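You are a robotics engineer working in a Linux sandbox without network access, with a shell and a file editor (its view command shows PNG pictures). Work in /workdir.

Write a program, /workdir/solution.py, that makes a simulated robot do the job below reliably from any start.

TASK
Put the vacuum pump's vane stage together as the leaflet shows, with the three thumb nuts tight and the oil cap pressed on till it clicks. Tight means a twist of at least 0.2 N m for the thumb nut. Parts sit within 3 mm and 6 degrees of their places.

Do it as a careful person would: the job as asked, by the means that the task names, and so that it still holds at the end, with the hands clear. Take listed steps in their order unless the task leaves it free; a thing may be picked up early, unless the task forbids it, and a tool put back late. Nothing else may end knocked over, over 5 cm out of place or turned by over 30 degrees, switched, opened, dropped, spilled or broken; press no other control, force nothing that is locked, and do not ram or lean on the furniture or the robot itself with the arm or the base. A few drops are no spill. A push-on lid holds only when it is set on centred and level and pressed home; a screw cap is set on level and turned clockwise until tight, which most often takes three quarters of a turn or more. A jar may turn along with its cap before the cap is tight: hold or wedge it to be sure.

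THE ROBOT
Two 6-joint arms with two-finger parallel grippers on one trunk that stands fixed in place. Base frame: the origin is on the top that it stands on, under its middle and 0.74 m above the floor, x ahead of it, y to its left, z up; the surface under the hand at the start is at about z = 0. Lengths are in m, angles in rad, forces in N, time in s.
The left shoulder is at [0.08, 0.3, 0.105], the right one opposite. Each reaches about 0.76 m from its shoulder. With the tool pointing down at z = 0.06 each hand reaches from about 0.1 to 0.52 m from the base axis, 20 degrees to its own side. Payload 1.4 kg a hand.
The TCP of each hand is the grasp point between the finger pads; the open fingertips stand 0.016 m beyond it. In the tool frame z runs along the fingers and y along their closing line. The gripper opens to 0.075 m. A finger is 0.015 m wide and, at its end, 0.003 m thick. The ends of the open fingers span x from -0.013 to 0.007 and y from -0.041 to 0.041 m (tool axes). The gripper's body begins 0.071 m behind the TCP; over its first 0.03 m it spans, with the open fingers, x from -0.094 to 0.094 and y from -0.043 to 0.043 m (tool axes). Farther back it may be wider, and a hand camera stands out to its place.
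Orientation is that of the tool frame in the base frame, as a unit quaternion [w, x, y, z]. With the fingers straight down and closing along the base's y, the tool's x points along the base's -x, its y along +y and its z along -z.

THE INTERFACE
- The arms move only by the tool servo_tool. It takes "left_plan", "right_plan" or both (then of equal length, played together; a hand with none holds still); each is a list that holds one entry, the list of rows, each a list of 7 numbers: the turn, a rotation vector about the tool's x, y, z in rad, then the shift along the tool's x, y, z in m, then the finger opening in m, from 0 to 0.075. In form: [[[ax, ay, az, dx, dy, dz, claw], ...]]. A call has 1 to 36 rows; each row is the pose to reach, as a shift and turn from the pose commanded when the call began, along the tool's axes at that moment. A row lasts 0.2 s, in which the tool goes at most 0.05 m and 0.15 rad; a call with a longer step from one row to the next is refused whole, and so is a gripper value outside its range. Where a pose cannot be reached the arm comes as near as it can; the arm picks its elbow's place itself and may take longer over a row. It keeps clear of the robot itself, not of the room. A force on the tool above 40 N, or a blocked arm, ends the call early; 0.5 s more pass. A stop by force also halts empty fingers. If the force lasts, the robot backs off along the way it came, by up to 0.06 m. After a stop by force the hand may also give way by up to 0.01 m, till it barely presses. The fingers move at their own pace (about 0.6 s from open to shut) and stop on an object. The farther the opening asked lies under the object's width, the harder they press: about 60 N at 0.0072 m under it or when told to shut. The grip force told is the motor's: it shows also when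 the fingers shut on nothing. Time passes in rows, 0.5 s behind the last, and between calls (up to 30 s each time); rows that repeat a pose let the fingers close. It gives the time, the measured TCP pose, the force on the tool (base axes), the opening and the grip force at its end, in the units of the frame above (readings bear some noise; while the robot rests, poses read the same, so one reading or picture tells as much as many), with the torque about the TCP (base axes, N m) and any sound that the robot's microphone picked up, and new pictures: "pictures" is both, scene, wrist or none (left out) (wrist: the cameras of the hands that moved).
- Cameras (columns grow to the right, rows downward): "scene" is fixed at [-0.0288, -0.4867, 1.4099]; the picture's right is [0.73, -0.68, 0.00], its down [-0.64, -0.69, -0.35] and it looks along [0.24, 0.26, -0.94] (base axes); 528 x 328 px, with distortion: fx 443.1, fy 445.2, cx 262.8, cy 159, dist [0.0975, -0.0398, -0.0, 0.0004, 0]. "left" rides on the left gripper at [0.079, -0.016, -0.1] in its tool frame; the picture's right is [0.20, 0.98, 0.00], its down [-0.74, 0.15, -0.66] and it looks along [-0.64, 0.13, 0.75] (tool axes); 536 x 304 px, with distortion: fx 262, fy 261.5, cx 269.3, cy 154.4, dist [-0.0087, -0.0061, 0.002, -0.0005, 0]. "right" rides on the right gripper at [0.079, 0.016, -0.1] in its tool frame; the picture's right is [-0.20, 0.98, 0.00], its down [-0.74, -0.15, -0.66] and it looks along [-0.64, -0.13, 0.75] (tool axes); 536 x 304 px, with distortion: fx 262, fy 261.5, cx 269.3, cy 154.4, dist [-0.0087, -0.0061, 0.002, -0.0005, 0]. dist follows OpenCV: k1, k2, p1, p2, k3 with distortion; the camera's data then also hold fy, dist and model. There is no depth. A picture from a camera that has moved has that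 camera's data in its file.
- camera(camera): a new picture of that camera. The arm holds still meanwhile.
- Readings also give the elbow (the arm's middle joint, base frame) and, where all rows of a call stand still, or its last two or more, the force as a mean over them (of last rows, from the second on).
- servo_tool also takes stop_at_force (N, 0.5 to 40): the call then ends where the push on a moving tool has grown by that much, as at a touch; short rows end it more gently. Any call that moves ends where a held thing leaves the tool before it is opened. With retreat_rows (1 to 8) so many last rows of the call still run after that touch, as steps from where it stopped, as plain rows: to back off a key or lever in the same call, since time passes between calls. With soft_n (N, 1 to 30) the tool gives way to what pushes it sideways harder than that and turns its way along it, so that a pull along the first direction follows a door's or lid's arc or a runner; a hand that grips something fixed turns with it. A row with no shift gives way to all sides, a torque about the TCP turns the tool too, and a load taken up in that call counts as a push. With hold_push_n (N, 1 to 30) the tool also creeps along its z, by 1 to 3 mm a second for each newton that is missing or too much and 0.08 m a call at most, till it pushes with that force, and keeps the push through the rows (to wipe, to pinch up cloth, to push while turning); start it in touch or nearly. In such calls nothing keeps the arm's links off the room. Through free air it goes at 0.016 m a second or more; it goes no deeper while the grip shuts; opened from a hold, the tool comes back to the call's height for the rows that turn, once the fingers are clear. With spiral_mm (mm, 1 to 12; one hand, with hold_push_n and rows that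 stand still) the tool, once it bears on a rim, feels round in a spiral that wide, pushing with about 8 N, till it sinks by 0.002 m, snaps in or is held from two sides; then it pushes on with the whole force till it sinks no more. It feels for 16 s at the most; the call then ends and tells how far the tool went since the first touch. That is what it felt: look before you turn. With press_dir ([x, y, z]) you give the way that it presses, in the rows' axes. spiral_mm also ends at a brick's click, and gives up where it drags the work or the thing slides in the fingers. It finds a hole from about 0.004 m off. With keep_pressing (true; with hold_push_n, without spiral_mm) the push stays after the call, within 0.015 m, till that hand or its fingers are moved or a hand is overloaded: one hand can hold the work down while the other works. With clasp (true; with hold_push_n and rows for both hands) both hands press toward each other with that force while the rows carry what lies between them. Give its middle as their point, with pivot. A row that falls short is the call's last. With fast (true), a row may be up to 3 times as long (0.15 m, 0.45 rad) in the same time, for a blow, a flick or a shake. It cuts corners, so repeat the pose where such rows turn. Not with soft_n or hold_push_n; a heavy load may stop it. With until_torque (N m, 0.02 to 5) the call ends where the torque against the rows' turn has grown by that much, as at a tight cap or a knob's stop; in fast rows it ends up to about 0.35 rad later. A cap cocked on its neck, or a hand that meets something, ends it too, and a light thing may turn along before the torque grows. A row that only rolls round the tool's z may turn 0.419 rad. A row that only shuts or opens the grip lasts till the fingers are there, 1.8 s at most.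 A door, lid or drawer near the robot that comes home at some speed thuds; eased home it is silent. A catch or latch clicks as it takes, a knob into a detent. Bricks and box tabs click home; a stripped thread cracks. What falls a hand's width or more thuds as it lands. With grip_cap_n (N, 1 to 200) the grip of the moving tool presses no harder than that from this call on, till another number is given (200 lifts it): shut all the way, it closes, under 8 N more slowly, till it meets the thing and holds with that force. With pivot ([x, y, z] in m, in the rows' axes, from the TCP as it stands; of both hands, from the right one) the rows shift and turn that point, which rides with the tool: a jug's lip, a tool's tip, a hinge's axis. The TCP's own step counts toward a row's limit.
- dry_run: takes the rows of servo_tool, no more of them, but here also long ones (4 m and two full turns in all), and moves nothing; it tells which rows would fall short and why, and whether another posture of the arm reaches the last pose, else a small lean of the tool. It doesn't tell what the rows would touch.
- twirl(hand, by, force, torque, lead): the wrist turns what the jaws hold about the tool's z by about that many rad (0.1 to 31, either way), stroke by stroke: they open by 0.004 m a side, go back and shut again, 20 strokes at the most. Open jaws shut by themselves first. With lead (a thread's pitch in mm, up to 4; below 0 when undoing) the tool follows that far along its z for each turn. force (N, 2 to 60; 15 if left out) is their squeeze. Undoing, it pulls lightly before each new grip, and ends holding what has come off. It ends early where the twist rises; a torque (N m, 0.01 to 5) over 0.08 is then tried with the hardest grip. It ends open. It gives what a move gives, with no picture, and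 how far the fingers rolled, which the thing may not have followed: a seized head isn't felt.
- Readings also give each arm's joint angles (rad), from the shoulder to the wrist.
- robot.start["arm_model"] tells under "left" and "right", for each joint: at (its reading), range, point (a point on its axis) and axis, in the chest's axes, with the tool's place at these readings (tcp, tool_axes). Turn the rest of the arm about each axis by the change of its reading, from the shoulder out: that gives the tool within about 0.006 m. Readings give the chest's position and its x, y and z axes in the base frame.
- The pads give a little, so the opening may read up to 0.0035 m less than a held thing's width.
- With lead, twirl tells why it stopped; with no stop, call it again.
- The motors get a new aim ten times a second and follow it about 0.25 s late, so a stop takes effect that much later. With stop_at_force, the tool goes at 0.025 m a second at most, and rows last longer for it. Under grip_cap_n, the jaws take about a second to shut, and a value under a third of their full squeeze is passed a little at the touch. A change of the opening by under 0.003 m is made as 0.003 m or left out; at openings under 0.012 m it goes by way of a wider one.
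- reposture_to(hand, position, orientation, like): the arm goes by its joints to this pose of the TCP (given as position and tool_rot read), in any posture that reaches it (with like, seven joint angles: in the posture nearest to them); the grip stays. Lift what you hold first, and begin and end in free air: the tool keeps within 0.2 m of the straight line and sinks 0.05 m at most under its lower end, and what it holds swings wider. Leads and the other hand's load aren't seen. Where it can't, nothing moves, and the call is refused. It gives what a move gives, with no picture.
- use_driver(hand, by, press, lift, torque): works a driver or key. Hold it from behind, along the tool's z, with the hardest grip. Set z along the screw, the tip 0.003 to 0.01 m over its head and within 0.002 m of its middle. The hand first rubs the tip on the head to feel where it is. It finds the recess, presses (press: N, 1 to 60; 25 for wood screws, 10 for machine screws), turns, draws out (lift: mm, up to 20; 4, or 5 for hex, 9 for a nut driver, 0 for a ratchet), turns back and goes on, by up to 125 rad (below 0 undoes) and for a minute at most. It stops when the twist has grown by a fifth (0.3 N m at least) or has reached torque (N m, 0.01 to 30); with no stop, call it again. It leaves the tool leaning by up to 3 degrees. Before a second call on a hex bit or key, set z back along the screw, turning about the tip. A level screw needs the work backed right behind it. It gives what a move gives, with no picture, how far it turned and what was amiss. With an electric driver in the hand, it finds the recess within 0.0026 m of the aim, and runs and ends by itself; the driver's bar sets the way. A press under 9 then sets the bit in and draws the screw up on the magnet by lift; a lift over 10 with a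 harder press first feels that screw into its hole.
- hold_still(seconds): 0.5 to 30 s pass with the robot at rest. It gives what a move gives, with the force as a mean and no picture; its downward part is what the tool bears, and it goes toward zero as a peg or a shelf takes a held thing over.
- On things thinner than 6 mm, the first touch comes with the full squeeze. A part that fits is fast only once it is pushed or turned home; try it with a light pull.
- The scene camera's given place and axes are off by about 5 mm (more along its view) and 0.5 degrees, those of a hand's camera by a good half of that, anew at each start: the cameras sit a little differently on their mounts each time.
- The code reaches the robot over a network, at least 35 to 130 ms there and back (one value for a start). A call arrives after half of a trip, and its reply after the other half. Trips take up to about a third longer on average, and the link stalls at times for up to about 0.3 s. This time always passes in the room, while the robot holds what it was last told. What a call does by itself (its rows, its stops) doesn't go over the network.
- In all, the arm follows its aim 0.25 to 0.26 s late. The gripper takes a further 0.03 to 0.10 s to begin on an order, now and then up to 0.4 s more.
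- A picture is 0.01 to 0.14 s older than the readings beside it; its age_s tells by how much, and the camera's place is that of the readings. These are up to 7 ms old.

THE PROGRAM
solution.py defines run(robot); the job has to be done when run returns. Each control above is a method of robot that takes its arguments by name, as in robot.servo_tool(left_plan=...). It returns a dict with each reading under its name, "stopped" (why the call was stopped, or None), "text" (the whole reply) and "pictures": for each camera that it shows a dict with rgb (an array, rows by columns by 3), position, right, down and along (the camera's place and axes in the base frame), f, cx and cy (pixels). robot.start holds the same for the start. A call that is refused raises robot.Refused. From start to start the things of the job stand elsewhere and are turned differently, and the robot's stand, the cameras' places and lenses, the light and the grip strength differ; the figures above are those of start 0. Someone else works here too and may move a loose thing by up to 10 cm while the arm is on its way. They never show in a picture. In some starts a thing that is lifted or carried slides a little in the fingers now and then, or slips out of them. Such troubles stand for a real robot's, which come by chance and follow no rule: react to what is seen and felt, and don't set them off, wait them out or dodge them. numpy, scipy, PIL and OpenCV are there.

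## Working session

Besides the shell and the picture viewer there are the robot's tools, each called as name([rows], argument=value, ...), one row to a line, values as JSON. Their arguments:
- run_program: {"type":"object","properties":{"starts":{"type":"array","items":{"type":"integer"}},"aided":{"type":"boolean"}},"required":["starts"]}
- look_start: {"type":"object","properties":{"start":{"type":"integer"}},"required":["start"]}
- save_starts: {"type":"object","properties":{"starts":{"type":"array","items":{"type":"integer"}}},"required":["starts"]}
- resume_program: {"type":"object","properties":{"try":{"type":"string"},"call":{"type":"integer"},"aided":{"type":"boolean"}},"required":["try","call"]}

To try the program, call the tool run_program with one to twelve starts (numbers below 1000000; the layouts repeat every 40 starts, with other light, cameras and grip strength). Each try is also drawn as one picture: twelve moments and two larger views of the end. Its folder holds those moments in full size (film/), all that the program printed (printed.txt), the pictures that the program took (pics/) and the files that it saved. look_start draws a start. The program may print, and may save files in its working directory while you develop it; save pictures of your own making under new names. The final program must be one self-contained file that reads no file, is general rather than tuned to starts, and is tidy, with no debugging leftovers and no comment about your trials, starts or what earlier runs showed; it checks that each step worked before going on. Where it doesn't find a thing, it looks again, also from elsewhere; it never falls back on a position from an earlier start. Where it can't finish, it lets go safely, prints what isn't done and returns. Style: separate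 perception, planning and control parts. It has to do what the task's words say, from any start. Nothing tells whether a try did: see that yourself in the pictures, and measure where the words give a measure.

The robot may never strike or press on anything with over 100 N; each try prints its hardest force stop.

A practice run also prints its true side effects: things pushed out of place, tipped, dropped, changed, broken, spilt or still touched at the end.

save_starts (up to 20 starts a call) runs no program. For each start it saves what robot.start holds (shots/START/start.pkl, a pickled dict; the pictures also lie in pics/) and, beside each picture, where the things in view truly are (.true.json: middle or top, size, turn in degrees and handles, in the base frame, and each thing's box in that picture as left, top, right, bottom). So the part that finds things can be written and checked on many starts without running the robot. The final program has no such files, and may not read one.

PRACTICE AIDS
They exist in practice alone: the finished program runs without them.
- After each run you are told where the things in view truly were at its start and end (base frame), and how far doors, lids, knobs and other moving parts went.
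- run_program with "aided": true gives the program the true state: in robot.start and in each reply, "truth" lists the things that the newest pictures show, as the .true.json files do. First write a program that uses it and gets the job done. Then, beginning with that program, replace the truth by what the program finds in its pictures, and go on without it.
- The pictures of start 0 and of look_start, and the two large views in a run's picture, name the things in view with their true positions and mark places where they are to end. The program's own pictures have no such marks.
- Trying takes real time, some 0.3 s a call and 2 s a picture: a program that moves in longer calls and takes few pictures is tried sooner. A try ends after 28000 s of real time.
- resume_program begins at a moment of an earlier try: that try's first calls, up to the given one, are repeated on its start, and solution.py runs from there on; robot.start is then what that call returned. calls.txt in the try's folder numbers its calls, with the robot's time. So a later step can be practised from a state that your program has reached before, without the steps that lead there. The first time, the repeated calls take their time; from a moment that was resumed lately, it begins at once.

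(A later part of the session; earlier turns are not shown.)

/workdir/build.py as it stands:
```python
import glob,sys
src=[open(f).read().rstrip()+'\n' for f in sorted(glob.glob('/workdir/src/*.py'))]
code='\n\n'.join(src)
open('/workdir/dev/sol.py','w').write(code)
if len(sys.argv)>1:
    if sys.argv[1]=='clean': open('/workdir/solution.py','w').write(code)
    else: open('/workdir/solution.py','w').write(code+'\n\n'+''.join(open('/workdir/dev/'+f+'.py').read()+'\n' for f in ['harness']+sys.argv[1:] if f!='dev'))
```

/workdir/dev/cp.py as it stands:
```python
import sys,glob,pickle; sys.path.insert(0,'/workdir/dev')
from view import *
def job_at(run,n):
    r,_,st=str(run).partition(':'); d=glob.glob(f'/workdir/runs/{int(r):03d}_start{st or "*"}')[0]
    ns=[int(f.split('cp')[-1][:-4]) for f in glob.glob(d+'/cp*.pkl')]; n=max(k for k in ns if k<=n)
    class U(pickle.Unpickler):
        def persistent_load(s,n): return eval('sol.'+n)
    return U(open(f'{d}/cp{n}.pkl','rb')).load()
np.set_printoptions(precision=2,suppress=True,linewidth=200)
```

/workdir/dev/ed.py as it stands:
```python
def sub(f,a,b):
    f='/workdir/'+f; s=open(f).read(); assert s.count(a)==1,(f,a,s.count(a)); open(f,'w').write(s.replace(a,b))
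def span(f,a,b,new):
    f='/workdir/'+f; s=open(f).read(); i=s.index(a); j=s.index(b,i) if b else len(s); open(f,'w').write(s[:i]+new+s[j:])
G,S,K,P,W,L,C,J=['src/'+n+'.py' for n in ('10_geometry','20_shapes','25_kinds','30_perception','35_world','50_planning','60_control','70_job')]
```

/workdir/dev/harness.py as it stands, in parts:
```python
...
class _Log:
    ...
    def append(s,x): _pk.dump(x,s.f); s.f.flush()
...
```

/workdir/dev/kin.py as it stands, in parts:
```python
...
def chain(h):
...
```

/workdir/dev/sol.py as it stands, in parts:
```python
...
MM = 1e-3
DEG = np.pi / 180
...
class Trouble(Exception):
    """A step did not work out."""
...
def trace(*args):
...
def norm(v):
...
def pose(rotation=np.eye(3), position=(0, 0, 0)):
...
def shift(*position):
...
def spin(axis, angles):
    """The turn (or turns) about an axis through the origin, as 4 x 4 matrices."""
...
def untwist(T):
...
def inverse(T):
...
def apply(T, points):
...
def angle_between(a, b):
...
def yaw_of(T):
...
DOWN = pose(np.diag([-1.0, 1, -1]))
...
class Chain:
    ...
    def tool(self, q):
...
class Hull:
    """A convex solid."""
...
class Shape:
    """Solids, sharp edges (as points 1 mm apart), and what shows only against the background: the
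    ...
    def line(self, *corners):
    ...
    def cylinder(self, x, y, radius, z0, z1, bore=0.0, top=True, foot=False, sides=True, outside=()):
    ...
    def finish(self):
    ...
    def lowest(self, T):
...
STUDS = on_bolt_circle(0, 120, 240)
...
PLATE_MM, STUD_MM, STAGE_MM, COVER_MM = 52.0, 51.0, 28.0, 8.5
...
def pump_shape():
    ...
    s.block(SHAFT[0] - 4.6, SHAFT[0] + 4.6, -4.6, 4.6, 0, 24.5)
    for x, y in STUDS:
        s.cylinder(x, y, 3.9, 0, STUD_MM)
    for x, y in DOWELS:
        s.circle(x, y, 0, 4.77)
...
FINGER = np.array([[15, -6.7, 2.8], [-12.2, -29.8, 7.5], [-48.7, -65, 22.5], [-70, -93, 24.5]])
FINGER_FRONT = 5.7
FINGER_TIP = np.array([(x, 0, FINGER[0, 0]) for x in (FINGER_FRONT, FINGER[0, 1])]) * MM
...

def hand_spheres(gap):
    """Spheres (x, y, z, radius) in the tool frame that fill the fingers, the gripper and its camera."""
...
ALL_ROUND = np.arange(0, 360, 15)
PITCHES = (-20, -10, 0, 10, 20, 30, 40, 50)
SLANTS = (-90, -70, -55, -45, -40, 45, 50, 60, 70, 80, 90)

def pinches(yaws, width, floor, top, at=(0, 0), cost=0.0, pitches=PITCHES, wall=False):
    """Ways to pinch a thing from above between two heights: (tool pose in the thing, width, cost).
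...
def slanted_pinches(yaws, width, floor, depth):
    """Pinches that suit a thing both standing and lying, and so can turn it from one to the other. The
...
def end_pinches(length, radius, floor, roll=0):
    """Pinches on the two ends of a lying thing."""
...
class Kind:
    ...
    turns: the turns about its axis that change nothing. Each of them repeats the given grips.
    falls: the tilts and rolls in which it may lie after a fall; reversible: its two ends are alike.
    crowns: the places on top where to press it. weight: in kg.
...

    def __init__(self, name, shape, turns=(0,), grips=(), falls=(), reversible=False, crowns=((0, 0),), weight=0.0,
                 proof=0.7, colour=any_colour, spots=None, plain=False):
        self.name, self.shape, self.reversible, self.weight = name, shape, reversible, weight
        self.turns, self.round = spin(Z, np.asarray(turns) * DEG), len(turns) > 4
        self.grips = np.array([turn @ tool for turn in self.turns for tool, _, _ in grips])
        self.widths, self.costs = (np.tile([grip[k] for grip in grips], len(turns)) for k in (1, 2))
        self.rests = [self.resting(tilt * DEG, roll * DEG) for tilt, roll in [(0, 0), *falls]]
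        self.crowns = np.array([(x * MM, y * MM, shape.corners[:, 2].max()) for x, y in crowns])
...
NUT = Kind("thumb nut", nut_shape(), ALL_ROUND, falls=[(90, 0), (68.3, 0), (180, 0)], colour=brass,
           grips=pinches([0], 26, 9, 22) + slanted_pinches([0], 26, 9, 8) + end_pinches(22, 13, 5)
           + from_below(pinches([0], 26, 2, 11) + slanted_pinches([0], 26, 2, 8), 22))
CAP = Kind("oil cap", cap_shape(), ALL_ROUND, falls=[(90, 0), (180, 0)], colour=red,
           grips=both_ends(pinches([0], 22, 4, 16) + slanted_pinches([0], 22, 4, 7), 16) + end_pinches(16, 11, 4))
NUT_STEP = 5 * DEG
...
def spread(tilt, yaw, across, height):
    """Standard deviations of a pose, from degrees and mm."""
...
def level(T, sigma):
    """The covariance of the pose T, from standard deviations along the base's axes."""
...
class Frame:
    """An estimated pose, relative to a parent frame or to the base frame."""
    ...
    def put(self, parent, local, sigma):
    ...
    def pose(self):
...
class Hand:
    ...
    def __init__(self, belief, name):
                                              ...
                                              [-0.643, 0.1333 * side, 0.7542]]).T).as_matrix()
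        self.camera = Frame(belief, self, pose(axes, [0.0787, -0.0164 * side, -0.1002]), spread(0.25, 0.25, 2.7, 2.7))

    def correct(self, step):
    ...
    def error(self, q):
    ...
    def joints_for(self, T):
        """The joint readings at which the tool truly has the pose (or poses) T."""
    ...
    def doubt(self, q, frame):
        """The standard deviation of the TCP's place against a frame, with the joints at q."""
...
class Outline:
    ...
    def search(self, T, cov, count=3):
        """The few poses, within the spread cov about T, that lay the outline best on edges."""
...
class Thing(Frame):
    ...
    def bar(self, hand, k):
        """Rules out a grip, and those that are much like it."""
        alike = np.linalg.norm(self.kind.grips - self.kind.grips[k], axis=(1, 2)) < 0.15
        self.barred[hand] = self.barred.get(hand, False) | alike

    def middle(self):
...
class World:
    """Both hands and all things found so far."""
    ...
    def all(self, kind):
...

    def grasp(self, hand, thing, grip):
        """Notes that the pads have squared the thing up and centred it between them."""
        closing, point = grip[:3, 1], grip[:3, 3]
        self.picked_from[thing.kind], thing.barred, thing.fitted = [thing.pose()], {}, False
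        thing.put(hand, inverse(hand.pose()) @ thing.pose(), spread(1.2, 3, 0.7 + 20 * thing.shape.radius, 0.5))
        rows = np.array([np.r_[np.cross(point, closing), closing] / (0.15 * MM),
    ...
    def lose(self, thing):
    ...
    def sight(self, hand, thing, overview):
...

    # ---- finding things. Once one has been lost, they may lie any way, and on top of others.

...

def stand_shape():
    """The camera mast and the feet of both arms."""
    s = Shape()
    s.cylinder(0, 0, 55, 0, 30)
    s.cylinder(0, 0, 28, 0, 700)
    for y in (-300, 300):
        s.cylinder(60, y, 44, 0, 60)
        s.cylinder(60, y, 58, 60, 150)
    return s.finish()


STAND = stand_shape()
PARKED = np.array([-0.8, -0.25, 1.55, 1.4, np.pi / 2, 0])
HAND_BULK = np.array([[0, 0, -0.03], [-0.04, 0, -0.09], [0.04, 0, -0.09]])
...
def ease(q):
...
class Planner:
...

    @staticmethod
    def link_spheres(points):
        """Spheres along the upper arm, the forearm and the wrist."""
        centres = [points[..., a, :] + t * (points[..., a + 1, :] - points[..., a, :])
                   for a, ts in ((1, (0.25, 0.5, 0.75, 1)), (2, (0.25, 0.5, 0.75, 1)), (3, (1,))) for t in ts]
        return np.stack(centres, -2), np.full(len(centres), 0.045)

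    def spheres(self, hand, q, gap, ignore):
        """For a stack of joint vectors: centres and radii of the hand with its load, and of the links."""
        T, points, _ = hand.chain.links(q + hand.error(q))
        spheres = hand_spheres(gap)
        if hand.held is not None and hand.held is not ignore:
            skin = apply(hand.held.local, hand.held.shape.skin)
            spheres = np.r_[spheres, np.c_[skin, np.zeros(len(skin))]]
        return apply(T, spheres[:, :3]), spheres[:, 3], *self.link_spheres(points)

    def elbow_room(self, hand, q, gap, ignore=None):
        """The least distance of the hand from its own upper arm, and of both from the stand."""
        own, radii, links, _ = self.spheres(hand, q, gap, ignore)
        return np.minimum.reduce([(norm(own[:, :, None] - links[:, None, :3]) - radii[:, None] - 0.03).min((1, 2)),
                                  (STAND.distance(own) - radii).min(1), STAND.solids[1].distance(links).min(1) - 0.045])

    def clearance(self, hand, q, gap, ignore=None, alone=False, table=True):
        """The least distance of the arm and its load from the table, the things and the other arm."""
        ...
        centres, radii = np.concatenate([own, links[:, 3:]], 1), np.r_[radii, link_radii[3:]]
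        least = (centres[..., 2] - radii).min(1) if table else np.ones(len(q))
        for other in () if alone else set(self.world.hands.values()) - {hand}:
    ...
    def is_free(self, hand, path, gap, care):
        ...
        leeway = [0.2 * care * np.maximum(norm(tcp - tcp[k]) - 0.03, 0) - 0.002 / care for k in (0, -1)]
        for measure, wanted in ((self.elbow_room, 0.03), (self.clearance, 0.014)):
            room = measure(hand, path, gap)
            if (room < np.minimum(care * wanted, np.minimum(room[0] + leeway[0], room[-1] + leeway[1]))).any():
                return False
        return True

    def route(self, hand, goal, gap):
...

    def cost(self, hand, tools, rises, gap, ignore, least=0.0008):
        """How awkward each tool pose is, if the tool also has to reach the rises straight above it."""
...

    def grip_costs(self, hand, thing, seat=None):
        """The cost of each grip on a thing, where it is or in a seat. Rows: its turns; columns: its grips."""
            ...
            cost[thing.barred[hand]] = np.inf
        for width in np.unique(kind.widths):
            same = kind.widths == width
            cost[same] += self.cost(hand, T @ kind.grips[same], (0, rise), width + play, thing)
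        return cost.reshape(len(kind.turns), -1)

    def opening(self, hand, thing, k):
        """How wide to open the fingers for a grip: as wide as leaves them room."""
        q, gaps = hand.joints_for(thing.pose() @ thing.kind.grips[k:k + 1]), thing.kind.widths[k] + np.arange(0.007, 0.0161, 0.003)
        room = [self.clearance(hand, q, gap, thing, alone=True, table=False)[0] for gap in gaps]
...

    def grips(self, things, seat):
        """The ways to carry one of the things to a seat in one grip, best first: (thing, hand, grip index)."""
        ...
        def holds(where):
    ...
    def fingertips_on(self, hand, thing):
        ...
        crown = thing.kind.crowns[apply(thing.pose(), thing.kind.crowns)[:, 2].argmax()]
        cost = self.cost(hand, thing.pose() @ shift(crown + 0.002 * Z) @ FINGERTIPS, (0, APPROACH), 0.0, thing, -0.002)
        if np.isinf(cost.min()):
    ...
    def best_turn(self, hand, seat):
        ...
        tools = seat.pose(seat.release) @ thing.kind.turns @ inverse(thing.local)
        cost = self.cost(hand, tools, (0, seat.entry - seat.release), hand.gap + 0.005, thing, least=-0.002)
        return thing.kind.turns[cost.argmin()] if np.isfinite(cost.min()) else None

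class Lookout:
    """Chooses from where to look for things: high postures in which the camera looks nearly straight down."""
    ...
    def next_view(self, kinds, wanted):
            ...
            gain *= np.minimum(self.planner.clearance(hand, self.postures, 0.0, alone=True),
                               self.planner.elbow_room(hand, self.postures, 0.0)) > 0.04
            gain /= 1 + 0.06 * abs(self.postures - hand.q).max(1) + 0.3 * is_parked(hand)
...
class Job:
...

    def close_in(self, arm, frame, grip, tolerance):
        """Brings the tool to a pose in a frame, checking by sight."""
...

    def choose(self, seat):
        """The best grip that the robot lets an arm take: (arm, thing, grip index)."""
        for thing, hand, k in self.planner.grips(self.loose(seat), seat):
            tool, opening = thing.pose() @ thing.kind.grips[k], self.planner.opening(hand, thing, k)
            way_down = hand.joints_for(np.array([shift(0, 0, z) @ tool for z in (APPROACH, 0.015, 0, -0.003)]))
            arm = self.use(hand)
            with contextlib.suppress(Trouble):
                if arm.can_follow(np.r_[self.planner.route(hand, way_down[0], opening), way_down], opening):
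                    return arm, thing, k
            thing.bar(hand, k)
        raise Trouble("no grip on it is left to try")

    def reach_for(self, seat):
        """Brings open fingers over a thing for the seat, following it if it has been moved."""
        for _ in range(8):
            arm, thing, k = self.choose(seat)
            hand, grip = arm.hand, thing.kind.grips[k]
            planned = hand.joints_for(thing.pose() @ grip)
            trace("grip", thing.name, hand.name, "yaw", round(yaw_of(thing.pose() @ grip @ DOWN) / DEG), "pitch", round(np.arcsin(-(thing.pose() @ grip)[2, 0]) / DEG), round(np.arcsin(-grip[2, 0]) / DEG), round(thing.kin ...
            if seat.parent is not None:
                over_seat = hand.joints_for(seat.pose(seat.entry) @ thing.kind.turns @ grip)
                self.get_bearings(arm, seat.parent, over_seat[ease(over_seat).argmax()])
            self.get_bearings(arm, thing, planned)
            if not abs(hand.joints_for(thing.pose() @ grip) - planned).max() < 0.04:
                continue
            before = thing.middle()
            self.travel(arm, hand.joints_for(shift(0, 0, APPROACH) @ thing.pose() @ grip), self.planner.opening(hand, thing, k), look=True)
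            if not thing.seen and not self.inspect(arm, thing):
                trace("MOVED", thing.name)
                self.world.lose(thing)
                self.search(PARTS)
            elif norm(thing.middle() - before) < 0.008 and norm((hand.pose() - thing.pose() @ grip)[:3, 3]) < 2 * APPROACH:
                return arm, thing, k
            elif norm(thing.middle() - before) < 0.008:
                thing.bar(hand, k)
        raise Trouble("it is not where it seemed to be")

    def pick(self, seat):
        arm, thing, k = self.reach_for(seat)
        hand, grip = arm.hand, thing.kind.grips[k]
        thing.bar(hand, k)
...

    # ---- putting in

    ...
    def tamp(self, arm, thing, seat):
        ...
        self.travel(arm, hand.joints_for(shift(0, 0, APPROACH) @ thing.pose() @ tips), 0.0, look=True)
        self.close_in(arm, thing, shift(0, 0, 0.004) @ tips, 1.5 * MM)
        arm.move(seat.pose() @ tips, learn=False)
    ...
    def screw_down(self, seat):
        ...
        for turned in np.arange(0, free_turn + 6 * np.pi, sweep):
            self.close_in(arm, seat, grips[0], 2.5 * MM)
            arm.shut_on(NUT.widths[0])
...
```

```bash
cd /workdir/dev && cat > /tmp/e1.py <<'E'
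import sys; sys.path.insert(0,'/workdir/dev')
from ed import *
sub(S,'''    for x, y in STUDS:
        s.cylinder(x, y, 3.9, 0, STUD_MM)
''','''    for x, y in itertools.product((-55, 55), (-76, 76)):
        s.cylinder(x, y, 6.5, -44.3, -39, top=False, sides=False)
    for x, y in STUDS:
        s.cylinder(x, y, 3.9, 0, STUD_MM)
''')
span(S,'def hand_spheres(gap):',None,'''def rod(start, end, radius, spacing):
    """Spheres (x, y, z, radius) along a line."""
    return [(*centre, radius) for centre in np.linspace(start, end, int(norm(np.subtract(end, start)) / spacing) + 2)]


def hand_spheres(gap, camera_y):
    """Spheres in the tool frame that fill the fingers, the gripper and its camera."""
    spheres, y = [], gap / MM / 2
    for side in (-1, 1):
        for z in (13.5, 10, 6, 1, -5, -12, -20, -30, -42, -56):
            back, thick = (np.interp(-z, -FINGER[:, 0], FINGER[:, k]) for k in (1, 2))
            r = thick / 2
            spheres += rod((FINGER_FRONT - r, side * (y + r), z), (back + r, side * (y + r), z), r, max(2.4 * r, 7))
        spheres += rod((-46, side * (y + 12), -30), (-91, side * (y + 22), -70), 2, 15)
    spheres += [(x, y, -86, 18) for x in (-78, -44, -10) for y in (-48, -16, 16, 48)]
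    spheres += rod((28, 0, -102), (80, 1.2 * camera_y / MM, -112), 26, 30) + rod((-44, 0, -125), (-44, 0, -166), 40, 50)
    return np.array(spheres) * MM


def guard_spheres(camera_y):
    """Spheres in the tool frame that the robot keeps clear of its own body, whatever the opening."""
    spheres = rod((50, 0.8 * camera_y / MM, -103), (84, 1.15 * camera_y / MM, -115), 29, 20)
    spheres += rod((0, -57, -63), (0, 57, -63), 25, 25) + rod((-89, 0, -78), (-78, 0, -221), 24, 25)
    for side in (-1, 1):
        spheres += rod((-1, 37 * side, 3), (-87, 55 * side, -67), 24, 20) + rod((3, 53 * side, -34), (-47, 60 * side, -67), 20, 25)
    return np.array(spheres) * MM
''')
sub(K,'PITCHES = (-20, -10,','PITCHES = (-38, -30, -20, -10,')
sub(P,'''        self.camera = Frame(belief, self, pose(axes, [0.0787, -0.0164 * side, -0.1002]), spread(0.25, 0.25, 2.7, 2.7))
''','''        self.camera_y = -0.0164 * side
        self.camera = Frame(belief, self, pose(axes, [0.0787, self.camera_y, -0.1002]), spread(0.25, 0.25, 2.7, 2.7))
''')
span(L,'def stand_shape():','STAND = stand_shape()','''def stand_shape():
    """The mast between the arms, and their feet."""
    s = Shape()
    s.cylinder(0, 0, 20, 0, 700)
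    s.cylinder(0, 0, 36, 0, 60)
    for y in (-300, 300):
        s.cylinder(60, y, 28, 0, 130)
        s.solids.append(Hull([np.array([60 + a * x, y + b * (71 + x), z]) * MM for a in (-1, 1) for b in (-1, 1)
                              for x, z in ((24, 0), (24, 52), (10, 66))]))
    return s.finish()


''')
span(L,'    def spheres(self, hand, q, gap, ignore):','        least = (centres[..., 2]','''    @staticmethod
    def with_load(hand, spheres, ignore, pad):
        """Some spheres of a hand, and more on the skin of what it holds."""
        if hand.held is None or hand.held is ignore:
            return spheres
        skin = apply(hand.held.local, hand.held.shape.skin)
        return np.r_[spheres, np.c_[skin, np.full(len(skin), pad)]]

    def elbow_room(self, hand, q, ignore=None):
        """The least distance of the hand from its own upper arm, and of both from the stand."""
        T, points, _ = hand.chain.links(q)
        guard = self.with_load(hand, guard_spheres(hand.camera_y), ignore, 0.015)
        centres, upper_arm = apply(T, guard[:, :3]), np.linspace(points[:, 1], points[:, 2], 14, axis=1)
        distance = np.minimum(norm(centres[:, :, None] - upper_arm[:, None]).min(2) - 0.03, STAND.distance(centres))
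        links, radii = self.link_spheres(points)
        return np.minimum((distance - guard[:, 3]).min(1), (STAND.solids[0].distance(links) - radii).min(1))

    def clearance(self, hand, q, gap, ignore=None, alone=False, table=True):
        """The least distance of the arm and its load from the table, the things and the other arm."""
        T, points, _ = hand.chain.links(q + hand.error(q))
        own, (links, link_radii) = self.with_load(hand, hand_spheres(gap, hand.camera_y), ignore, 0), self.link_spheres(points)
        centres, radii = np.concatenate([apply(T, own[:, :3]), links[:, 3:]], 1), np.r_[own[:, 3], link_radii[3:]]
''')
sub(L,'''        for measure, wanted in ((self.elbow_room, 0.03), (self.clearance, 0.014)):
            room = measure(hand, path, gap)
            if (room < np.minimum(care * wanted, np.minimum(room[0] + leeway[0], room[-1] + leeway[1]))).any():
                return False
        return True
''','''
        def enough(room, wanted):
            return (room >= np.minimum(care * wanted, np.minimum(room[0] + leeway[0], room[-1] + leeway[1]))).all()
        return enough(self.elbow_room(hand, path), 0.025) and enough(self.clearance(hand, path, gap), 0.014)
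''')
span(L,'    def cost(self, hand, tools','    def grip_costs(','''    def cost(self, hand, tools, rises, gap, ignore, least=-0.002, leeway=0.0):
        """How awkward each tool pose is, if the tool also has to reach the rises straight above it. It needs
        a least clearance; a leeway (in rad) lets it come nearer to the limits of joints and lean."""
        q = np.array([hand.joints_for(shift(0, 0, rise) @ tools) for rise in rises])
        margin, lean = ease(q).min(0), angle_between(tools[..., :3, :3] @ NATURAL_DOWN, -Z)
        cost, usable = np.full(margin.shape, np.inf), (margin > 0.07 - leeway) & (lean < 58 * DEG + leeway)
        if usable.any():
            room = self.clearance(hand, q[0][usable], gap, ignore, alone=True)
            elbow_room = np.min([self.elbow_room(hand, level[usable], ignore) for level in q], axis=0)
            cost[usable] = np.where((room > least) & (elbow_room > least / 2 - 0.004),
                                    30 * np.maximum(0.25 - margin[usable], 0) ** 2 + 4000 * np.maximum(0.03 - elbow_room, 0) ** 2
                                    + 0.004 / (np.clip(room, 0, 0.012) + 0.001) - 3000 * np.minimum(room, 0) + lean[usable] ** 2, np.inf)
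        return cost

''')
sub(L,'''            cost[same] += self.cost(hand, T @ kind.grips[same], (0, rise), width + play, thing)
''','''            cost[same] += self.cost(hand, T @ kind.grips[same], (0, rise), width + play, thing, 0.0 if seat else -0.002)
''')
sub(L,"np.arange(0.007, 0.0161, 0.003)","np.arange(0.004, 0.0161, 0.003)")
sub(L,'''    def grips(self, things, seat):''','''    def approach(self, hand, thing, k, gap):
        """The height over a grip from which to come down, which is clear of all around, and the room that
        the fingers have on the way."""
        heights = APPROACH + np.arange(-2, 4) * APPROACH / 2
        q = hand.joints_for(np.array([shift(0, 0, z) @ thing.pose() @ thing.kind.grips[k] for z in heights]))
        room = np.where(ease(q) > 0.03, self.clearance(hand, np.nan_to_num(q), gap, thing, alone=True, table=False), -1)
        best = 2 + np.minimum(room[2:], 0.012).argmax()
        return heights[best], room[:best + 1].min()

    def grips(self, things, seat):''')
sub(L,"(0, APPROACH), 0.0, thing, -0.002)","(0, APPROACH), 0.0, thing)")
sub(L,"hand.gap + 0.005, thing, least=-0.002)","hand.gap + 0.005, thing, -0.003, leeway=0.07)")
sub(L,'''self.planner.elbow_room(hand, self.postures, 0.0)) > 0.04''','''self.planner.elbow_room(hand, self.postures)) > 0.04''')
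E
python /tmp/e1.py && cd .. && python build.py && python - <<'E'
import sys; sys.path.insert(0,'/workdir/dev')
from cp import *
print(len(hand_spheres(.03,.0164)),len(guard_spheres(.0164)))
B,F=pickle.load(open('/workdir/tmp/B2.pkl','rb')); w=World(); p=Planner(w)
q=np.array([b[1] for b in B]); c=np.array([b[0] for b in B]); e=p.elbow_room(w.hands['right'],q)*1e3
for k in range(5): print(k,np.percentile(e[c==k],[2,10,50,90,98]).round(1))
E
```

```text
107 38
0 [-19.  -14.4  -5.9   1.3   4.7]
1 [-18.  -12.5  -4.5   2.4   5.4]
2 [-8.9 -3.3  0.5  4.3  6.1]
3 [-34.5 -25.   -8.2  -0.3   4.9]
4 [-36.3 -22.   -8.1   1.1   5.4]
```

```bash
cd /workdir && cat > /tmp/e2.py <<'E'
import sys; sys.path.insert(0,'/workdir/dev')
from ed import *
span(L,"        s.solids.append(Hull([np.array([60 + a * x","    return s.finish()",'''        s.solids.append(Hull([np.array([60 + r * np.cos(a), y + r * np.sin(a) + 71 * np.sign(np.sin(a)), z]) * MM
                              for a in np.arange(1, 16, 2) * np.pi / 8 for r, z in ((25, 0), (25, 48), (12, 64))]))
''')
sub('dev/cp.py',"    return U(open(f'{d}/cp{n}.pkl','rb')).load()","""    job=U(open(f'{d}/cp{n}.pkl','rb')).load()
    for h in job.world.hands.values(): h.camera_y=-.0164*h.chain.side
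    return job""")
E
python /tmp/e2.py; python build.py; cat > tmp/c3.py <<'E'
import sys,time; sys.path.insert(0,'/workdir/dev')
from cp import *
B,F=pickle.load(open('/workdir/tmp/B2.pkl','rb')); w=World(); p=Planner(w)
q=np.array([b[1] for b in B]); c=np.array([b[0] for b in B]); e=p.elbow_room(w.hands['right'],q)*1e3
for k in range(5): print(k,np.percentile(e[c==k],[2,10,50,90,98]).round(1))
for run,n in (('28:23',505),('28:34',384),('28:13',167),('28:23',364)):
    job=job_at(run,n); w=job.world; p=job.planner
    seat=list(job.seats())[len(job.log)]
    t0=time.time(); G=p.grips(job.loose(seat),seat); print(run,seat.kind.name,len(G),round(time.time()-t0,1))
    for t in job.loose(seat):
      for h in w.hands.values():
        c=p.grip_costs(h,t).ravel(); print(' ',h.name,t.middle(),np.isfinite(c).sum())
        for k in np.argsort(c)[:min(4,np.isfinite(c).sum())]:
            T=t.pose()@t.kind.grips[k]; q=h.joints_for(T[None]); o=p.opening(h,t,k)
            print('    ',k,c[k].round(1),'yaw',round(np.arctan2(-T[0,1],T[1,1])/DEG),'pitch',round(np.arcsin(-T[2,0])/DEG),'ease',ease(q),'elbow',p.elbow_room(h,q)*1e3,'room',p.clearance(h,q,o,t,alone=True)*1e3,o*1e3,np.array(p.approach(h,t,k,o))*1e3,any(g[0] is t and g[1] is h and g[2]==k for g in G))
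    if not G:
        t0=time.time(); s=p.spare_seat(job.loose(seat)[0],seat); print('spare',s.pose()[:3,2:].T,round(time.time()-t0,1))
E
python tmp/c3.py
```

```text
0 [-17.4 -10.6   0.1   4.2   7.1]
1 [-15.8  -9.7  -0.1   5.9   8. ]
2 [-5.4 -2.6  0.6  4.3  6.2]
3 [-34.5 -25.   -8.1   0.    4.9]
4 [-36.3 -22.   -4.2   5.8   8.5]
28:23 thumb nut 0 0.0
  left [ 0.11 -0.33  0.01] 0
  right [ 0.11 -0.33  0.01] 0Traceback (most recent call last):
  File "/workdir/tmp/c3.py", line 17, in <module>
    t0=time.time(); s=p.spare_seat(job.loose(seat)[0],seat); print('spare',s.pose()[:3,2:].T,round(time.time()-t0,1))
                      ~~~~~~~~~~~~^^^^^^^^^^^^^^^^^^^^^^^^^
  File "/workdir/dev/sol.py", line 1389, in spare_seat
    raise Trouble("there is no way to grip it")
sol.Trouble: there is no way to grip it
```

```bash
cd /workdir && cat > tmp/c4.py <<'E'
import sys,time; sys.path.insert(0,'/workdir/dev')
from cp import *
job=job_at('28:23',505); w=job.world; p=job.planner; h=w.hands['right']
for t in w.things:
    if t.parent is None: print(t.name,t.middle()*1e3,np.sqrt(np.diag(w.belief.cov)[t.slot])[3:]*1e3)
print(h.errors, np.sqrt(np.diag(w.belief.cov)[h.slot]).reshape(3,6))
t=[t for t in w.all(NUT) if not t.fitted][0]
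T=t.pose()@NUT.grips; q=h.joints_for(T); ok=np.flatnonzero((ease(q)>.0)&(angle_between(T[:,:3,:3]@NATURAL_DOWN,-Z)<58*DEG))
e=p.elbow_room(h,q[ok]); r=p.clearance(h,q[ok],.033,t,alone=True); ok,e,r=ok[r>-.004],e[r>-.004],r[r>-.004]
for i in np.argsort(-e)[:8]:
    k=ok[i]; print(k,'yaw',round(np.arctan2(-T[k,0,1],T[k,1,1])/DEG),'pitch',round(np.arcsin(-T[k,2,0])/DEG),e[i].round(4),r[i].round(4),ease(q[k]).round(2),h.chain.tool(q[k])[:3,3]*1e3,T[k,:3,3]*1e3,h.doubt(q[k],t).round(4))
E
python tmp/c4.py; grep -n "found" runs/028_start23/trace.txt
```

```text
leaflet [ 585.04 -343.77  132.7 ] [0.39 1.11 0.2 ]
oil cap [178.26 -12.17   7.91] [0.58 0.35 0.17]
pin rack [377.57 151.3    7.06] [0.85 0.59 0.13]
pump base [ 287.43 -156.69   51.71] [0.31 0.43 0.08]
vane rack [ 209.88 -395.42    7.08] [0.27 0.32 0.11]
thumb nut [ 113.35 -333.19   11.05] [0.25 0.39 0.18]
[[-0.04 -0.01  0.01  0.06 -0.01  0.03]
 [ 0.    0.01  0.02  0.06  0.07  0.  ]
 [-0.   -0.    0.   -0.   -0.    0.  ]] [[0.   0.   0.   0.   0.   0.  ]
 [0.04 0.   0.01 0.02 0.02 0.04]
 [0.   0.   0.   0.   0.   0.  ]]
1064 yaw -45 pitch -40 -0.006 0.0023 0.36 [ 125.91 -345.74   15.3 ] [ 117.6  -337.44   24.85] 0.0012
1050 yaw -45 pitch -38 -0.0072 0.0043 0.37 [ 126.92 -346.61   15.2 ] [ 118.23 -338.06   24.38] 0.0012
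1114 yaw -30 pitch -40 -0.0098 0.0023 0.36 [ 128.82 -343.17   15.42] [ 118.55 -336.19   24.85] 0.0012
1100 yaw -30 pitch -38 -0.0113 0.0043 0.37 [ 129.98 -343.79   15.32] [ 119.32 -336.64   24.38] 0.0012
1164 yaw -15 pitch -40 -0.0133 0.0023 0.36 [ 131.14 -340.01   15.6 ] [ 119.15 -334.74   24.85] 0.0012
151 yaw 45 pitch -30 -0.0139 0.0084 0.39 [ 133.94 -324.49   19.26] [ 117.16 -329.37   24.89] 0.0011
1001 yaw -60 pitch -30 -0.014 0.0084 0.41 [ 123.79 -348.61   17.4 ] [ 116.04 -337.86   24.89] 0.0011
1002 yaw -60 pitch -20 -0.0144 0.0087 0.31 [ 124.25 -348.07   20.18] [ 115.08 -336.2    25.09] 0.0011
7:[6] found leaflet 0.99 312 [ 586.  -315.6  132.5] [-0.  0.  1.] -4
8:[6] found stator ring 0.84 672 [390.3  28.2  14. ] [ 0. -0.  1.] 81
9:[6] found rotor 0.91 238 [209.2 181.   14. ] [ 0. -0.  1.] 11
10:[6] found thumb nut 0.88 108 [ 128.4 -148.3   11. ] [ 0. -0.  1.] 0
11:[6] found oil cap 0.82 82 [173.1  -8.    8. ] [ 0. -0.  1.] 0
18:[8] found pin rack 0.93 178 [359.6 163.4   7.4] [-0. -0.  1.] 0
24:[10] found pump base 0.82 1061 [ 285.  -149.1   51.4] [0. 0. 1.] -1
25:[10] found end cover 0.87 492 [ 389.9 -317.5   15.5] [ 0. -0.  1.] 15
26:[10] found thumb nut 0.91 104 [ 362.5 -146.8   11. ] [-0. -0.  1.] 0
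31:[12] found vane rack 0.9 300 [ 212.2 -389.6    6.3] [-0.  0.  1.] 180
32:[12] found thumb nut 0.81 46 [ 112.5 -329.9   11. ] [-0. -0.  1.] 0
1171:[368] found thumb nut 0.87 184 [ 364.8 -153.     9.5] [-0.01 -0.05  1.  ] 0
```

```bash
cd /workdir && cat > tmp/c4.py <<'E'
import sys,time; sys.path.insert(0,'/workdir/dev')
from cp import *
for run,n in (('28:23',505),('28:34',384)):
  job=job_at(run,n); w=job.world; p=job.planner; h=w.hands['right']
  t=[t for t in w.all(NUT) if not t.fitted][0]; print(run,t.middle()*1e3)
  for aside in (0,-.01,-.02,.01,.02):
    T=t.pose()@NUT.grips@shift(0,aside,0); q=h.joints_for(T); ok=np.flatnonzero((ease(q)>.07)&(angle_between(T[:,:3,:3]@NATURAL_DOWN,-Z)<58*DEG)&(NUT.widths==.026))
    e=np.minimum(p.elbow_room(h,q[ok]),p.elbow_room(h,h.joints_for(shift(0,0,.03)@T[ok]))); r=p.clearance(h,q[ok],.033+2*abs(aside),t,alone=True); ok,e,r=ok[r>-.001],e[r>-.001],r[r>-.001]
    for i in np.argsort(-e)[:3]:
        k=ok[i]; print(aside,k,'yaw',round(np.arctan2(-T[k,0,1],T[k,1,1])/DEG),'pitch',round(np.arcsin(-T[k,2,0])/DEG),(e[i]*1e3).round(1),(r[i]*1e3).round(1),ease(q[k]).round(2))
E
python tmp/c4.py
```

```text
28:23 [ 113.35 -333.19   11.05]
28:34 [ 148.52 -285.61   11.3 ]
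```

```bash
cd /workdir && sed -i 's/NUT.widths==.026/abs(NUT.widths-.026)<1e-6/' tmp/c4.py && python tmp/c4.py
```

```text
28:23 [ 113.35 -333.19   11.05]
0 1064 yaw -45 pitch -40 -6.0 2.3 0.36
0 1050 yaw -45 pitch -38 -7.2 4.3 0.37
0 1114 yaw -30 pitch -40 -9.8 2.3 0.36
-0.01 150 yaw 45 pitch -38 -8.8 3.5 0.43
-0.01 102 yaw 30 pitch -20 -9.1 8.7 0.24
-0.01 164 yaw 45 pitch -40 -9.5 0.0 0.42
-0.02 150 yaw 45 pitch -38 -0.9 1.7 0.44
-0.02 164 yaw 45 pitch -40 -1.1 1.6 0.43
-0.02 101 yaw 30 pitch -30 -1.5 7.7 0.44
0.01 1064 yaw -45 pitch -40 -1.2 2.3 0.36
0.01 1050 yaw -45 pitch -38 -2.3 3.5 0.37
0.01 1000 yaw -60 pitch -38 -5.8 4.3 0.38
0.02 1064 yaw -45 pitch -40 4.2 1.6 0.36
0.02 1050 yaw -45 pitch -38 3.3 2.0 0.37
0.02 1000 yaw -60 pitch -38 3.2 1.7 0.38
28:34 [ 148.52 -285.61   11.3 ]
0 213 yaw 60 pitch -45 -2.5 4.6 0.29
0 251 yaw 75 pitch -30 -4.1 8.7 0.39
0 250 yaw 75 pitch -38 -4.1 8.5 0.36
-0.01 250 yaw 75 pitch -38 4.2 8.4 0.37
-0.01 264 yaw 75 pitch -40 3.8 9.0 0.35
-0.01 1103 yaw -30 pitch -10 3.7 -0.4 0.16
-0.02 264 yaw 75 pitch -40 11.2 1.8 0.36
-0.02 250 yaw 75 pitch -38 11.1 1.9 0.37
-0.02 263 yaw 75 pitch -45 10.5 0.4 0.33
0.01 1153 yaw -15 pitch -10 5.3 0.6 0.21
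0.01 213 yaw 60 pitch -45 -7.3 6.0 0.29
0.01 214 yaw 60 pitch -40 -10.4 7.3 0.32
0.02 1153 yaw -15 pitch -10 14.3 1.0 0.23
0.02 3 yaw 0 pitch -10 -4.6 3.8 0.23
0.02 913 yaw -90 pitch -45 -9.8 1.3 0.42
```

```bash
cd /workdir && cat > tmp/c5.py <<'E'
import sys,time; sys.path.insert(0,'/workdir/dev')
from cp import *
for run,n in (('28:23',505),('28:34',384)):
  job=job_at(run,n); w=job.world; p=job.planner; h=w.hands['right']
  t=[t for t in w.all(NUT) if not t.fitted][0]; print(run,t.middle()*1e3)
  for floor,depth in((9,8),(9,3),(14,6),(14,3)):
   for aside in (0,.019):
    P=[(y,pi,a) for y in range(-120,121,15) for pi in(-20,-30,-35,-40,-45,-48) for a in{aside,-aside}]; T=[]
    for y,pi,a in P:
        tool=spin(Y,-pi*DEG)@DOWN; x,_,z=apply(tool,FINGER_TIP).T
        T.append(shift(t.pose()[:3,3])@spin(Z,y*DEG)@shift(-(depth*MM-max(-x)),0,floor*MM-min(z))@tool@shift(0,a,0))
    T=np.array(T); q=h.joints_for(T); ok=np.flatnonzero((ease(q)>.07))
    e=np.minimum(p.elbow_room(h,q[ok]),p.elbow_room(h,h.joints_for(shift(0,0,.03)@T[ok]))); r=p.clearance(h,q[ok],.033+2*abs(aside),t,alone=True); ok,e,r=ok[r>.001],e[r>.001],r[r>.001]
    print(floor,depth,[(P[ok[i]],round(e[i]*1e3),round(r[i]*1e3)) for i in np.argsort(-e)[:3]])
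E
python tmp/c5.py
```

```text
28:23 [ 113.35 -333.19   11.05]
9 8 [((-45, -40, 0), -6, 2), ((-30, -40, 0), -10, 2), ((-45, -35, 0), -11, 8)]
9 8 [((-45, -40, 0.019), 4, 2), ((-60, -35, 0.019), 1, 5), ((-60, -40, 0.019), 1, 2)]
9 3 [((-45, -40, 0), -2, 2), ((-30, -40, 0), -6, 2), ((-45, -35, 0), -8, 8)]
9 3 [((-60, -35, 0.019), 4, 5), ((-60, -30, 0.019), 3, 8), ((-45, -35, 0.019), 3, 4)]
14 6 [((-45, -40, 0), -5, 7), ((-30, -40, 0), -8, 7), ((-45, -35, 0), -9, 13)]
14 6 [((-45, -40, 0.019), 5, 6), ((-60, -35, 0.019), 2, 10), ((-60, -40, 0.019), 2, 6)]
14 3 [((-45, -40, 0), -2, 7), ((-30, -40, 0), -6, 7), ((-45, -35, 0), -7, 13)]
14 3 [((-45, -40, 0.019), 6, 6), ((-60, -35, 0.019), 4, 9), ((-60, -40, 0.019), 4, 6)]
28:34 [ 148.52 -285.61   11.3 ]
9 8 [((60, -48, 0), -1, 2), ((60, -45, 0), -3, 5), ((75, -48, 0), -4, 2)]
9 8 [((75, -40, -0.019), 10, 4), ((75, -35, -0.019), 8, 4), ((75, -30, -0.019), 5, 2)]
9 3 [((60, -48, 0), 1, 2), ((60, -45, 0), 0, 6), ((60, -40, 0), -3, 7)]
9 3 [((75, -35, -0.019), 11, 4), ((75, -40, -0.019), 11, 3), ((75, -30, -0.019), 8, 4)]
14 6 [((60, -48, 0), 0, 4), ((60, -45, 0), -2, 8), ((75, -48, 0), -3, 7)]
14 6 [((75, -40, -0.019), 10, 4), ((75, -45, -0.019), 10, 3), ((75, -35, -0.019), 8, 4)]
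14 3 [((60, -48, 0), 1, 6), ((60, -45, 0), 0, 9), ((75, -48, 0), -2, 7)]
14 3 [((75, -40, -0.019), 11, 3), ((75, -45, -0.019), 11, 2), ((75, -35, -0.019), 10, 4)]
```

```bash
cd /workdir && cat > /tmp/e3.py <<'E'
import sys; sys.path.insert(0,'/workdir/dev')
from ed import *
sub(K,'''SLANTS = (''','''SWEEP = 0.019  # how far off its middle the wide open fingers may come down on a small thing
SLANTS = (''')
sub(K,'''    falls: the tilts''','''    sweeps: grips that may also begin off its middle, so that the fingers draw it out of a tight spot.
    falls: the tilts''')
sub(K,'''    def __init__(self, name, shape, turns=(0,), grips=(), falls=(), reversible=False, crowns=((0, 0),), weight=0.0,
                 proof=0.7, colour=any_colour, spots=None, plain=False):''','''    def __init__(self, name, shape, turns=(0,), grips=(), sweeps=(), falls=(), reversible=False, crowns=((0, 0),),
                 weight=0.0, proof=0.7, colour=any_colour, spots=None, plain=False):''')
sub(K,'''        self.grips = np.array([turn @ tool for turn in self.turns for tool, _, _ in grips])
        self.widths, self.costs = (np.tile([grip[k] for grip in grips], len(turns)) for k in (1, 2))
''','''        grips = [(*grip, 0.0) for grip in grips]
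        grips += [(tool, width, cost + 1.5, aside) for tool, width, cost in sweeps for aside in (-SWEEP, SWEEP)]
        self.grips = np.array([turn @ grip[0] for turn in self.turns for grip in grips])
        self.widths, self.costs, self.asides = (np.tile([grip[k] for grip in grips], len(turns)) for k in (1, 2, 3))
''')
sub(K,'''slanted_pinches([0], 26, 2, 8), 22))''','''slanted_pinches([0], 26, 2, 8), 22),
           sweeps=pinches([0], 26, 11, 22, pitches=PITCHES[:4]))''')
sub(K,'''+ end_pinches(16, 11, 4))''','''+ end_pinches(16, 11, 4),
           sweeps=pinches([0], 22, 6, 16, pitches=PITCHES[:4]))''')
sub(W,'''axis=(1, 2)) < 0.15
        self.barred[hand] = self.barred.get(hand, False) | alike
''','''axis=(1, 2)) < 0.15
        self.barred[hand] = self.barred.get(hand, False) | alike & (self.kind.asides == self.kind.asides[k])
''')
sub(W,'''    def grasp(self, hand, thing, grip):
        """Notes that the pads have squared the thing up and centred it between them."""
        closing, point = grip[:3, 1], grip[:3, 3]
''','''    def grasp(self, hand, thing, k):
        """Notes that the pads have squared the thing up and centred it between them."""
        grip, swept = thing.kind.grips[k], shift(0, thing.kind.asides[k], 0)
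        closing, point = grip[:3, 1], grip[:3, 3]
''')
sub(W,"thing.put(hand, inverse(hand.pose()) @ thing.pose(), spread(1.2","thing.put(hand, swept @ inverse(hand.pose()) @ thing.pose(), spread(1.2")
span(L,'        for width in np.unique(kind.widths):','    def grips(self, things','''        for width, aside in np.unique(np.c_[kind.widths, kind.asides], axis=0):
            same, aside = (kind.widths == width) & (kind.asides == aside), 0 if seat else aside
            cost[same] += self.cost(hand, T @ kind.grips[same] @ shift(0, aside, 0), (0, rise), width + 2 * abs(aside) + play,
                                    thing, 0.0 if seat else -0.002)
        return cost.reshape(len(kind.turns), -1)

''')
sub(L,'''class Lookout:''','''class Reach:
    """One way for a hand to take a thing: how wide it opens, the height from which it comes down, which
    is clear of all around, and the room that the fingers have on the way."""

    def __init__(self, planner, thing, hand, k):
        self.planner, self.thing, self.hand, self.k = planner, thing, hand, k
        plays = np.arange(0.002, 0.0081, 0.0015)
        gaps = np.minimum(thing.kind.widths[k] + 2 * (abs(thing.kind.asides[k]) + plays), 0.075)
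        self.opening = gaps[np.minimum([self.room_at([0], gap)[0] for gap in gaps], plays).argmax()]
        heights = np.arange(6) * APPROACH / 2
        rooms = self.room_at(heights, self.opening)
        best = 2 + np.minimum(rooms[2:], 0.012).argmax()
        self.height, self.room = heights[best], rooms[:best + 1].min()

    def pose(self, height=0.0):
        kind = self.thing.kind
        return shift(0, 0, height) @ self.thing.pose() @ kind.grips[self.k] @ shift(0, kind.asides[self.k], 0)

    def joints(self, heights):
        return self.hand.joints_for(np.array([self.pose(height) for height in heights]))

    def room_at(self, heights, gap):
        q = self.joints(heights)
        return np.where(ease(q) > 0, self.planner.clearance(self.hand, np.nan_to_num(q), gap, self.thing, alone=True, table=False), -1)


class Lookout:''')
span(J,'    def close_in(','    # ---- finding things','''    def close_in(self, arm, target, tolerance):
        """Brings the tool to a target, checking by sight. The target is a function, as each picture may shift it."""
        misses, setbacks = [], 0
        while True:
            misses.append(norm((target() - arm.hand.pose())[:3, 3]))
            trace("at grip", untwist(inverse(arm.hand.pose()) @ target()) / np.repeat([DEG, MM], 3))
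            setbacks += len(misses) > 1 and misses[-1] > 0.8 * min(misses[:-1])
            if misses[-1] < tolerance or setbacks == 3:
                break
            arm.nudge(target(), target()[:3, 3], spread(1.5, 1.5, 1, 1), look=True)
        if misses[-1] > tolerance + 0.0025:
            raise Trouble("the fingers do not get to it")

''')
span(J,'    def choose(self, seat):','    # ---- putting in','''    def choose(self, seat):
        """The best way to take a part for the seat that the robot lets an arm go."""
        for thing, hand, k in self.planner.grips(self.loose(seat), seat):
            reach, arm = Reach(self.planner, thing, hand, k), self.use(hand)
            way_down = reach.joints((reach.height, reach.height / 2, 0, -0.003))
            with contextlib.suppress(Trouble):
                if arm.can_follow(np.r_[self.planner.route(hand, way_down[0], reach.opening), way_down], reach.opening):
                    return arm, reach
            thing.bar(hand, k)
        raise Trouble("no grip on it is left to try")

    def reach_for(self, seat):
        """Brings open fingers over a thing for the seat, following it if it has been moved."""
        for _ in range(8):
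            arm, reach = self.choose(seat)
            hand, thing, planned = arm.hand, reach.thing, reach.joints([0])[0]
            trace("grip", thing.name, hand.name, "yaw", round(yaw_of(reach.pose() @ DOWN) / DEG), "pitch", round(np.arcsin(-reach.pose()[2, 0]) / DEG), round(np.arcsin(-thing.kind.grips[reach.k][2, 0]) / DEG), round(thing.kind.widths[reach.k] / MM), "aside", thing.kind.asides[reach.k], "open", round(reach.opening / MM), "room", round(reach.room / MM), reach.height)
            if seat.parent is not None:
                over_seat = hand.joints_for(seat.pose(seat.entry) @ thing.kind.turns @ thing.kind.grips[reach.k])
                self.get_bearings(arm, seat.parent, over_seat[ease(over_seat).argmax()])
            self.get_bearings(arm, thing, planned)
            if not abs(reach.joints([0]) - planned).max() < 0.04:
                continue
            before = thing.middle()
            self.travel(arm, reach.joints([reach.height])[0], reach.opening, look=True)
            if not thing.seen and not self.inspect(arm, thing):
                trace("MOVED", thing.name)
                self.world.lose(thing)
                self.search(PARTS)
            elif norm(thing.middle() - before) < 0.008 and reach.room_at([0], reach.opening)[0] > min(reach.room - MM, 0):
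                if norm((hand.pose() - reach.pose(reach.height))[:3, 3]) < APPROACH:
                    return arm, reach
                thing.bar(hand, reach.k)
        raise Trouble("it is not where it seemed to be")

    def pick(self, seat):
        arm, reach = self.reach_for(seat)
        hand, thing = arm.hand, reach.thing
        thing.bar(hand, reach.k)
        if reach.room < 0.008:
            self.close_in(arm, lambda: reach.pose(reach.height), max(reach.room, 2.5 * MM))
        self.close_in(arm, reach.pose, 1.6 * MM)
        floor = thing.shape.lowest(thing.pose())
        if thing.middle()[2] - floor < 0.005:  # the fingertips have to go right down beside a flat thing
            arm.rise(floor - apply(hand.pose(), FINGER_TIP)[:, 2].min() - 0.5 * MM, learn=False)
        arm.shut_on(thing.kind.widths[reach.k])
        self.world.grasp(hand, thing, reach.k)
        arm.rise(reach.height, look=True)
        trace("in hand", (untwist(thing.local @ thing.kind.grips[reach.k]) / np.repeat([DEG, MM], 3)))
        return arm

''')
sub(J,"self.close_in(arm, thing, shift(0, 0, 0.004) @ tips, 1.5 * MM)","self.close_in(arm, lambda: thing.pose() @ shift(0, 0, 0.004) @ tips, 1.5 * MM)")
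sub(J,"self.close_in(arm, seat, grips[0], 2.5 * MM)","self.close_in(arm, lambda: seat.pose() @ grips[0], 2.5 * MM)")
E
python /tmp/e3.py; python build.py; cat > tmp/c3.py <<'E'
import sys,time; sys.path.insert(0,'/workdir/dev')
from cp import *
for run,n in (('28:23',505),('28:34',384),('28:13',167),('28:23',364)):
    job=job_at(run,n); w=job.world; p=job.planner
    seat=list(job.seats())[len(job.log)]
    t0=time.time(); G=p.grips(job.loose(seat),seat); print(run,seat.kind.name,len(G),round(time.time()-t0,1))
    for t in job.loose(seat):
      for h in w.hands.values():
        c=p.grip_costs(h,t).ravel(); print(' ',h.name,t.middle(),np.isfinite(c).sum())
        for k in np.argsort(c)[:min(3,np.isfinite(c).sum())]:
            R=Reach(p,t,h,k); T=R.pose(); q=h.joints_for(T[None]); o=R.opening
            print('    ',k,c[k].round(1),'yaw',round(np.arctan2(-T[0,1],T[1,1])/DEG),'pitch',round(np.arcsin(-T[2,0])/DEG),'ease',ease(q),'elbow',p.elbow_room(h,q)*1e3,'room',p.clearance(h,q,o,t,alone=True)*1e3,np.array([o,R.height,R.room])*1e3,any(g[0] is t and g[1] is h and g[2]==k for g in G))
    if not G:
        t0=time.time(); s=p.spare_seat(job.loose(seat)[0],seat); print('spare',s.pose()[:3,2:].T,round(time.time()-t0,1))
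E
python tmp/c3.py
```

```text
28:23 thumb nut 9 0.1
  left [ 0.11 -0.33  0.01] 0
  right [ 0.11 -0.33  0.01] 9
     1213 4.9 yaw -60 pitch -30 ease [0.41] elbow [1.18] room [9.1] [75.  30.   9.1] True
     1269 5.2 yaw -45 pitch -38 ease [0.36] elbow [3.28] room [3.72] [74.   30.    3.72] True
     1215 5.2 yaw -60 pitch -20 ease [0.32] elbow [-0.96] room [10.67] [75.   30.   12.41] True
28:34 thumb nut 17 0.2
  left [ 0.15 -0.29  0.01] 7
     879 2.3 yaw -135 pitch 50 ease [0.25] elbow [14.98] room [7.86] [42.   30.    9.94] False
     937 3.0 yaw -120 pitch 50 ease [0.48] elbow [7.52] room [7.94] [42.  30.  16.1] False
     886 4.0 yaw -135 pitch 50 ease [0.25] elbow [14.17] room [7.86] [42.   30.    9.08] False
  right [ 0.15 -0.29  0.01] 17
     340 3.9 yaw 75 pitch -38 ease [0.36] elbow [11.32] room [3.67] [71.   45.    3.67] True
     1391 4.2 yaw -15 pitch -10 ease [0.22] elbow [13.76] room [0.91] [68.   45.    0.91] True
     342 4.6 yaw 75 pitch -30 ease [0.4] elbow [12.7] room [3.07] [71.   45.    3.07] True
28:13 vane 3 0.0
  left [ 0.22 -0.29  0.02] 0
  right [ 0.22 -0.29  0.02] 10
     78 6.1 yaw 60 pitch -9 ease [0.39] elbow [52.52] room [0.03] [19.4  30.    0.03] False
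     77 6.3 yaw 60 pitch -19 ease [0.48] elbow [53.19] room [-0.] [19.4 30.  -0. ] False
     79 6.7 yaw 60 pitch 1 ease [0.24] elbow [51.49] room [-0.17] [19.4  30.   -0.17] False
28:23 thumb nut 38 0.3
  left [ 0.36 -0.15  0.01] 4
     232 8.8 yaw 60 pitch -38 ease [0.26] elbow [203.96] room [-0.14] [30.   75.   -1.56] True
     282 9.2 yaw 60 pitch -38 ease [0.21] elbow [204.8] room [0.32] [68.   45.   -1.19] True
     246 12.0 yaw 60 pitch -40 ease [0.26] elbow [204.65] room [-0.6] [30.   75.   -2.11] True
  right [ 0.36 -0.15  0.01] 25
     1278 1.4 yaw -30 pitch -20 ease [0.31] elbow [171.4] room [2.64] [33.   60.    2.23] True
     1391 1.6 yaw -15 pitch -10 ease [0.37] elbow [172.74] room [4.27] [74.   60.    4.27] True
     114 1.7 yaw 15 pitch -10 ease [0.34] elbow [130.] room [4.03] [74.   60.    4.03] True
  left [ 0.11 -0.33  0.01] 0
  right [ 0.11 -0.33  0.01] 9
     1213 4.9 yaw -60 pitch -30 ease [0.41] elbow [1.23] room [9.04] [75.   30.    9.04] True
     1269 5.1 yaw -45 pitch -38 ease [0.37] elbow [3.45] room [3.8] [74.  30.   3.8] True
     1215 5.2 yaw -60 pitch -20 ease [0.32] elbow [-0.98] room [10.66] [75.   30.   12.49] True
```

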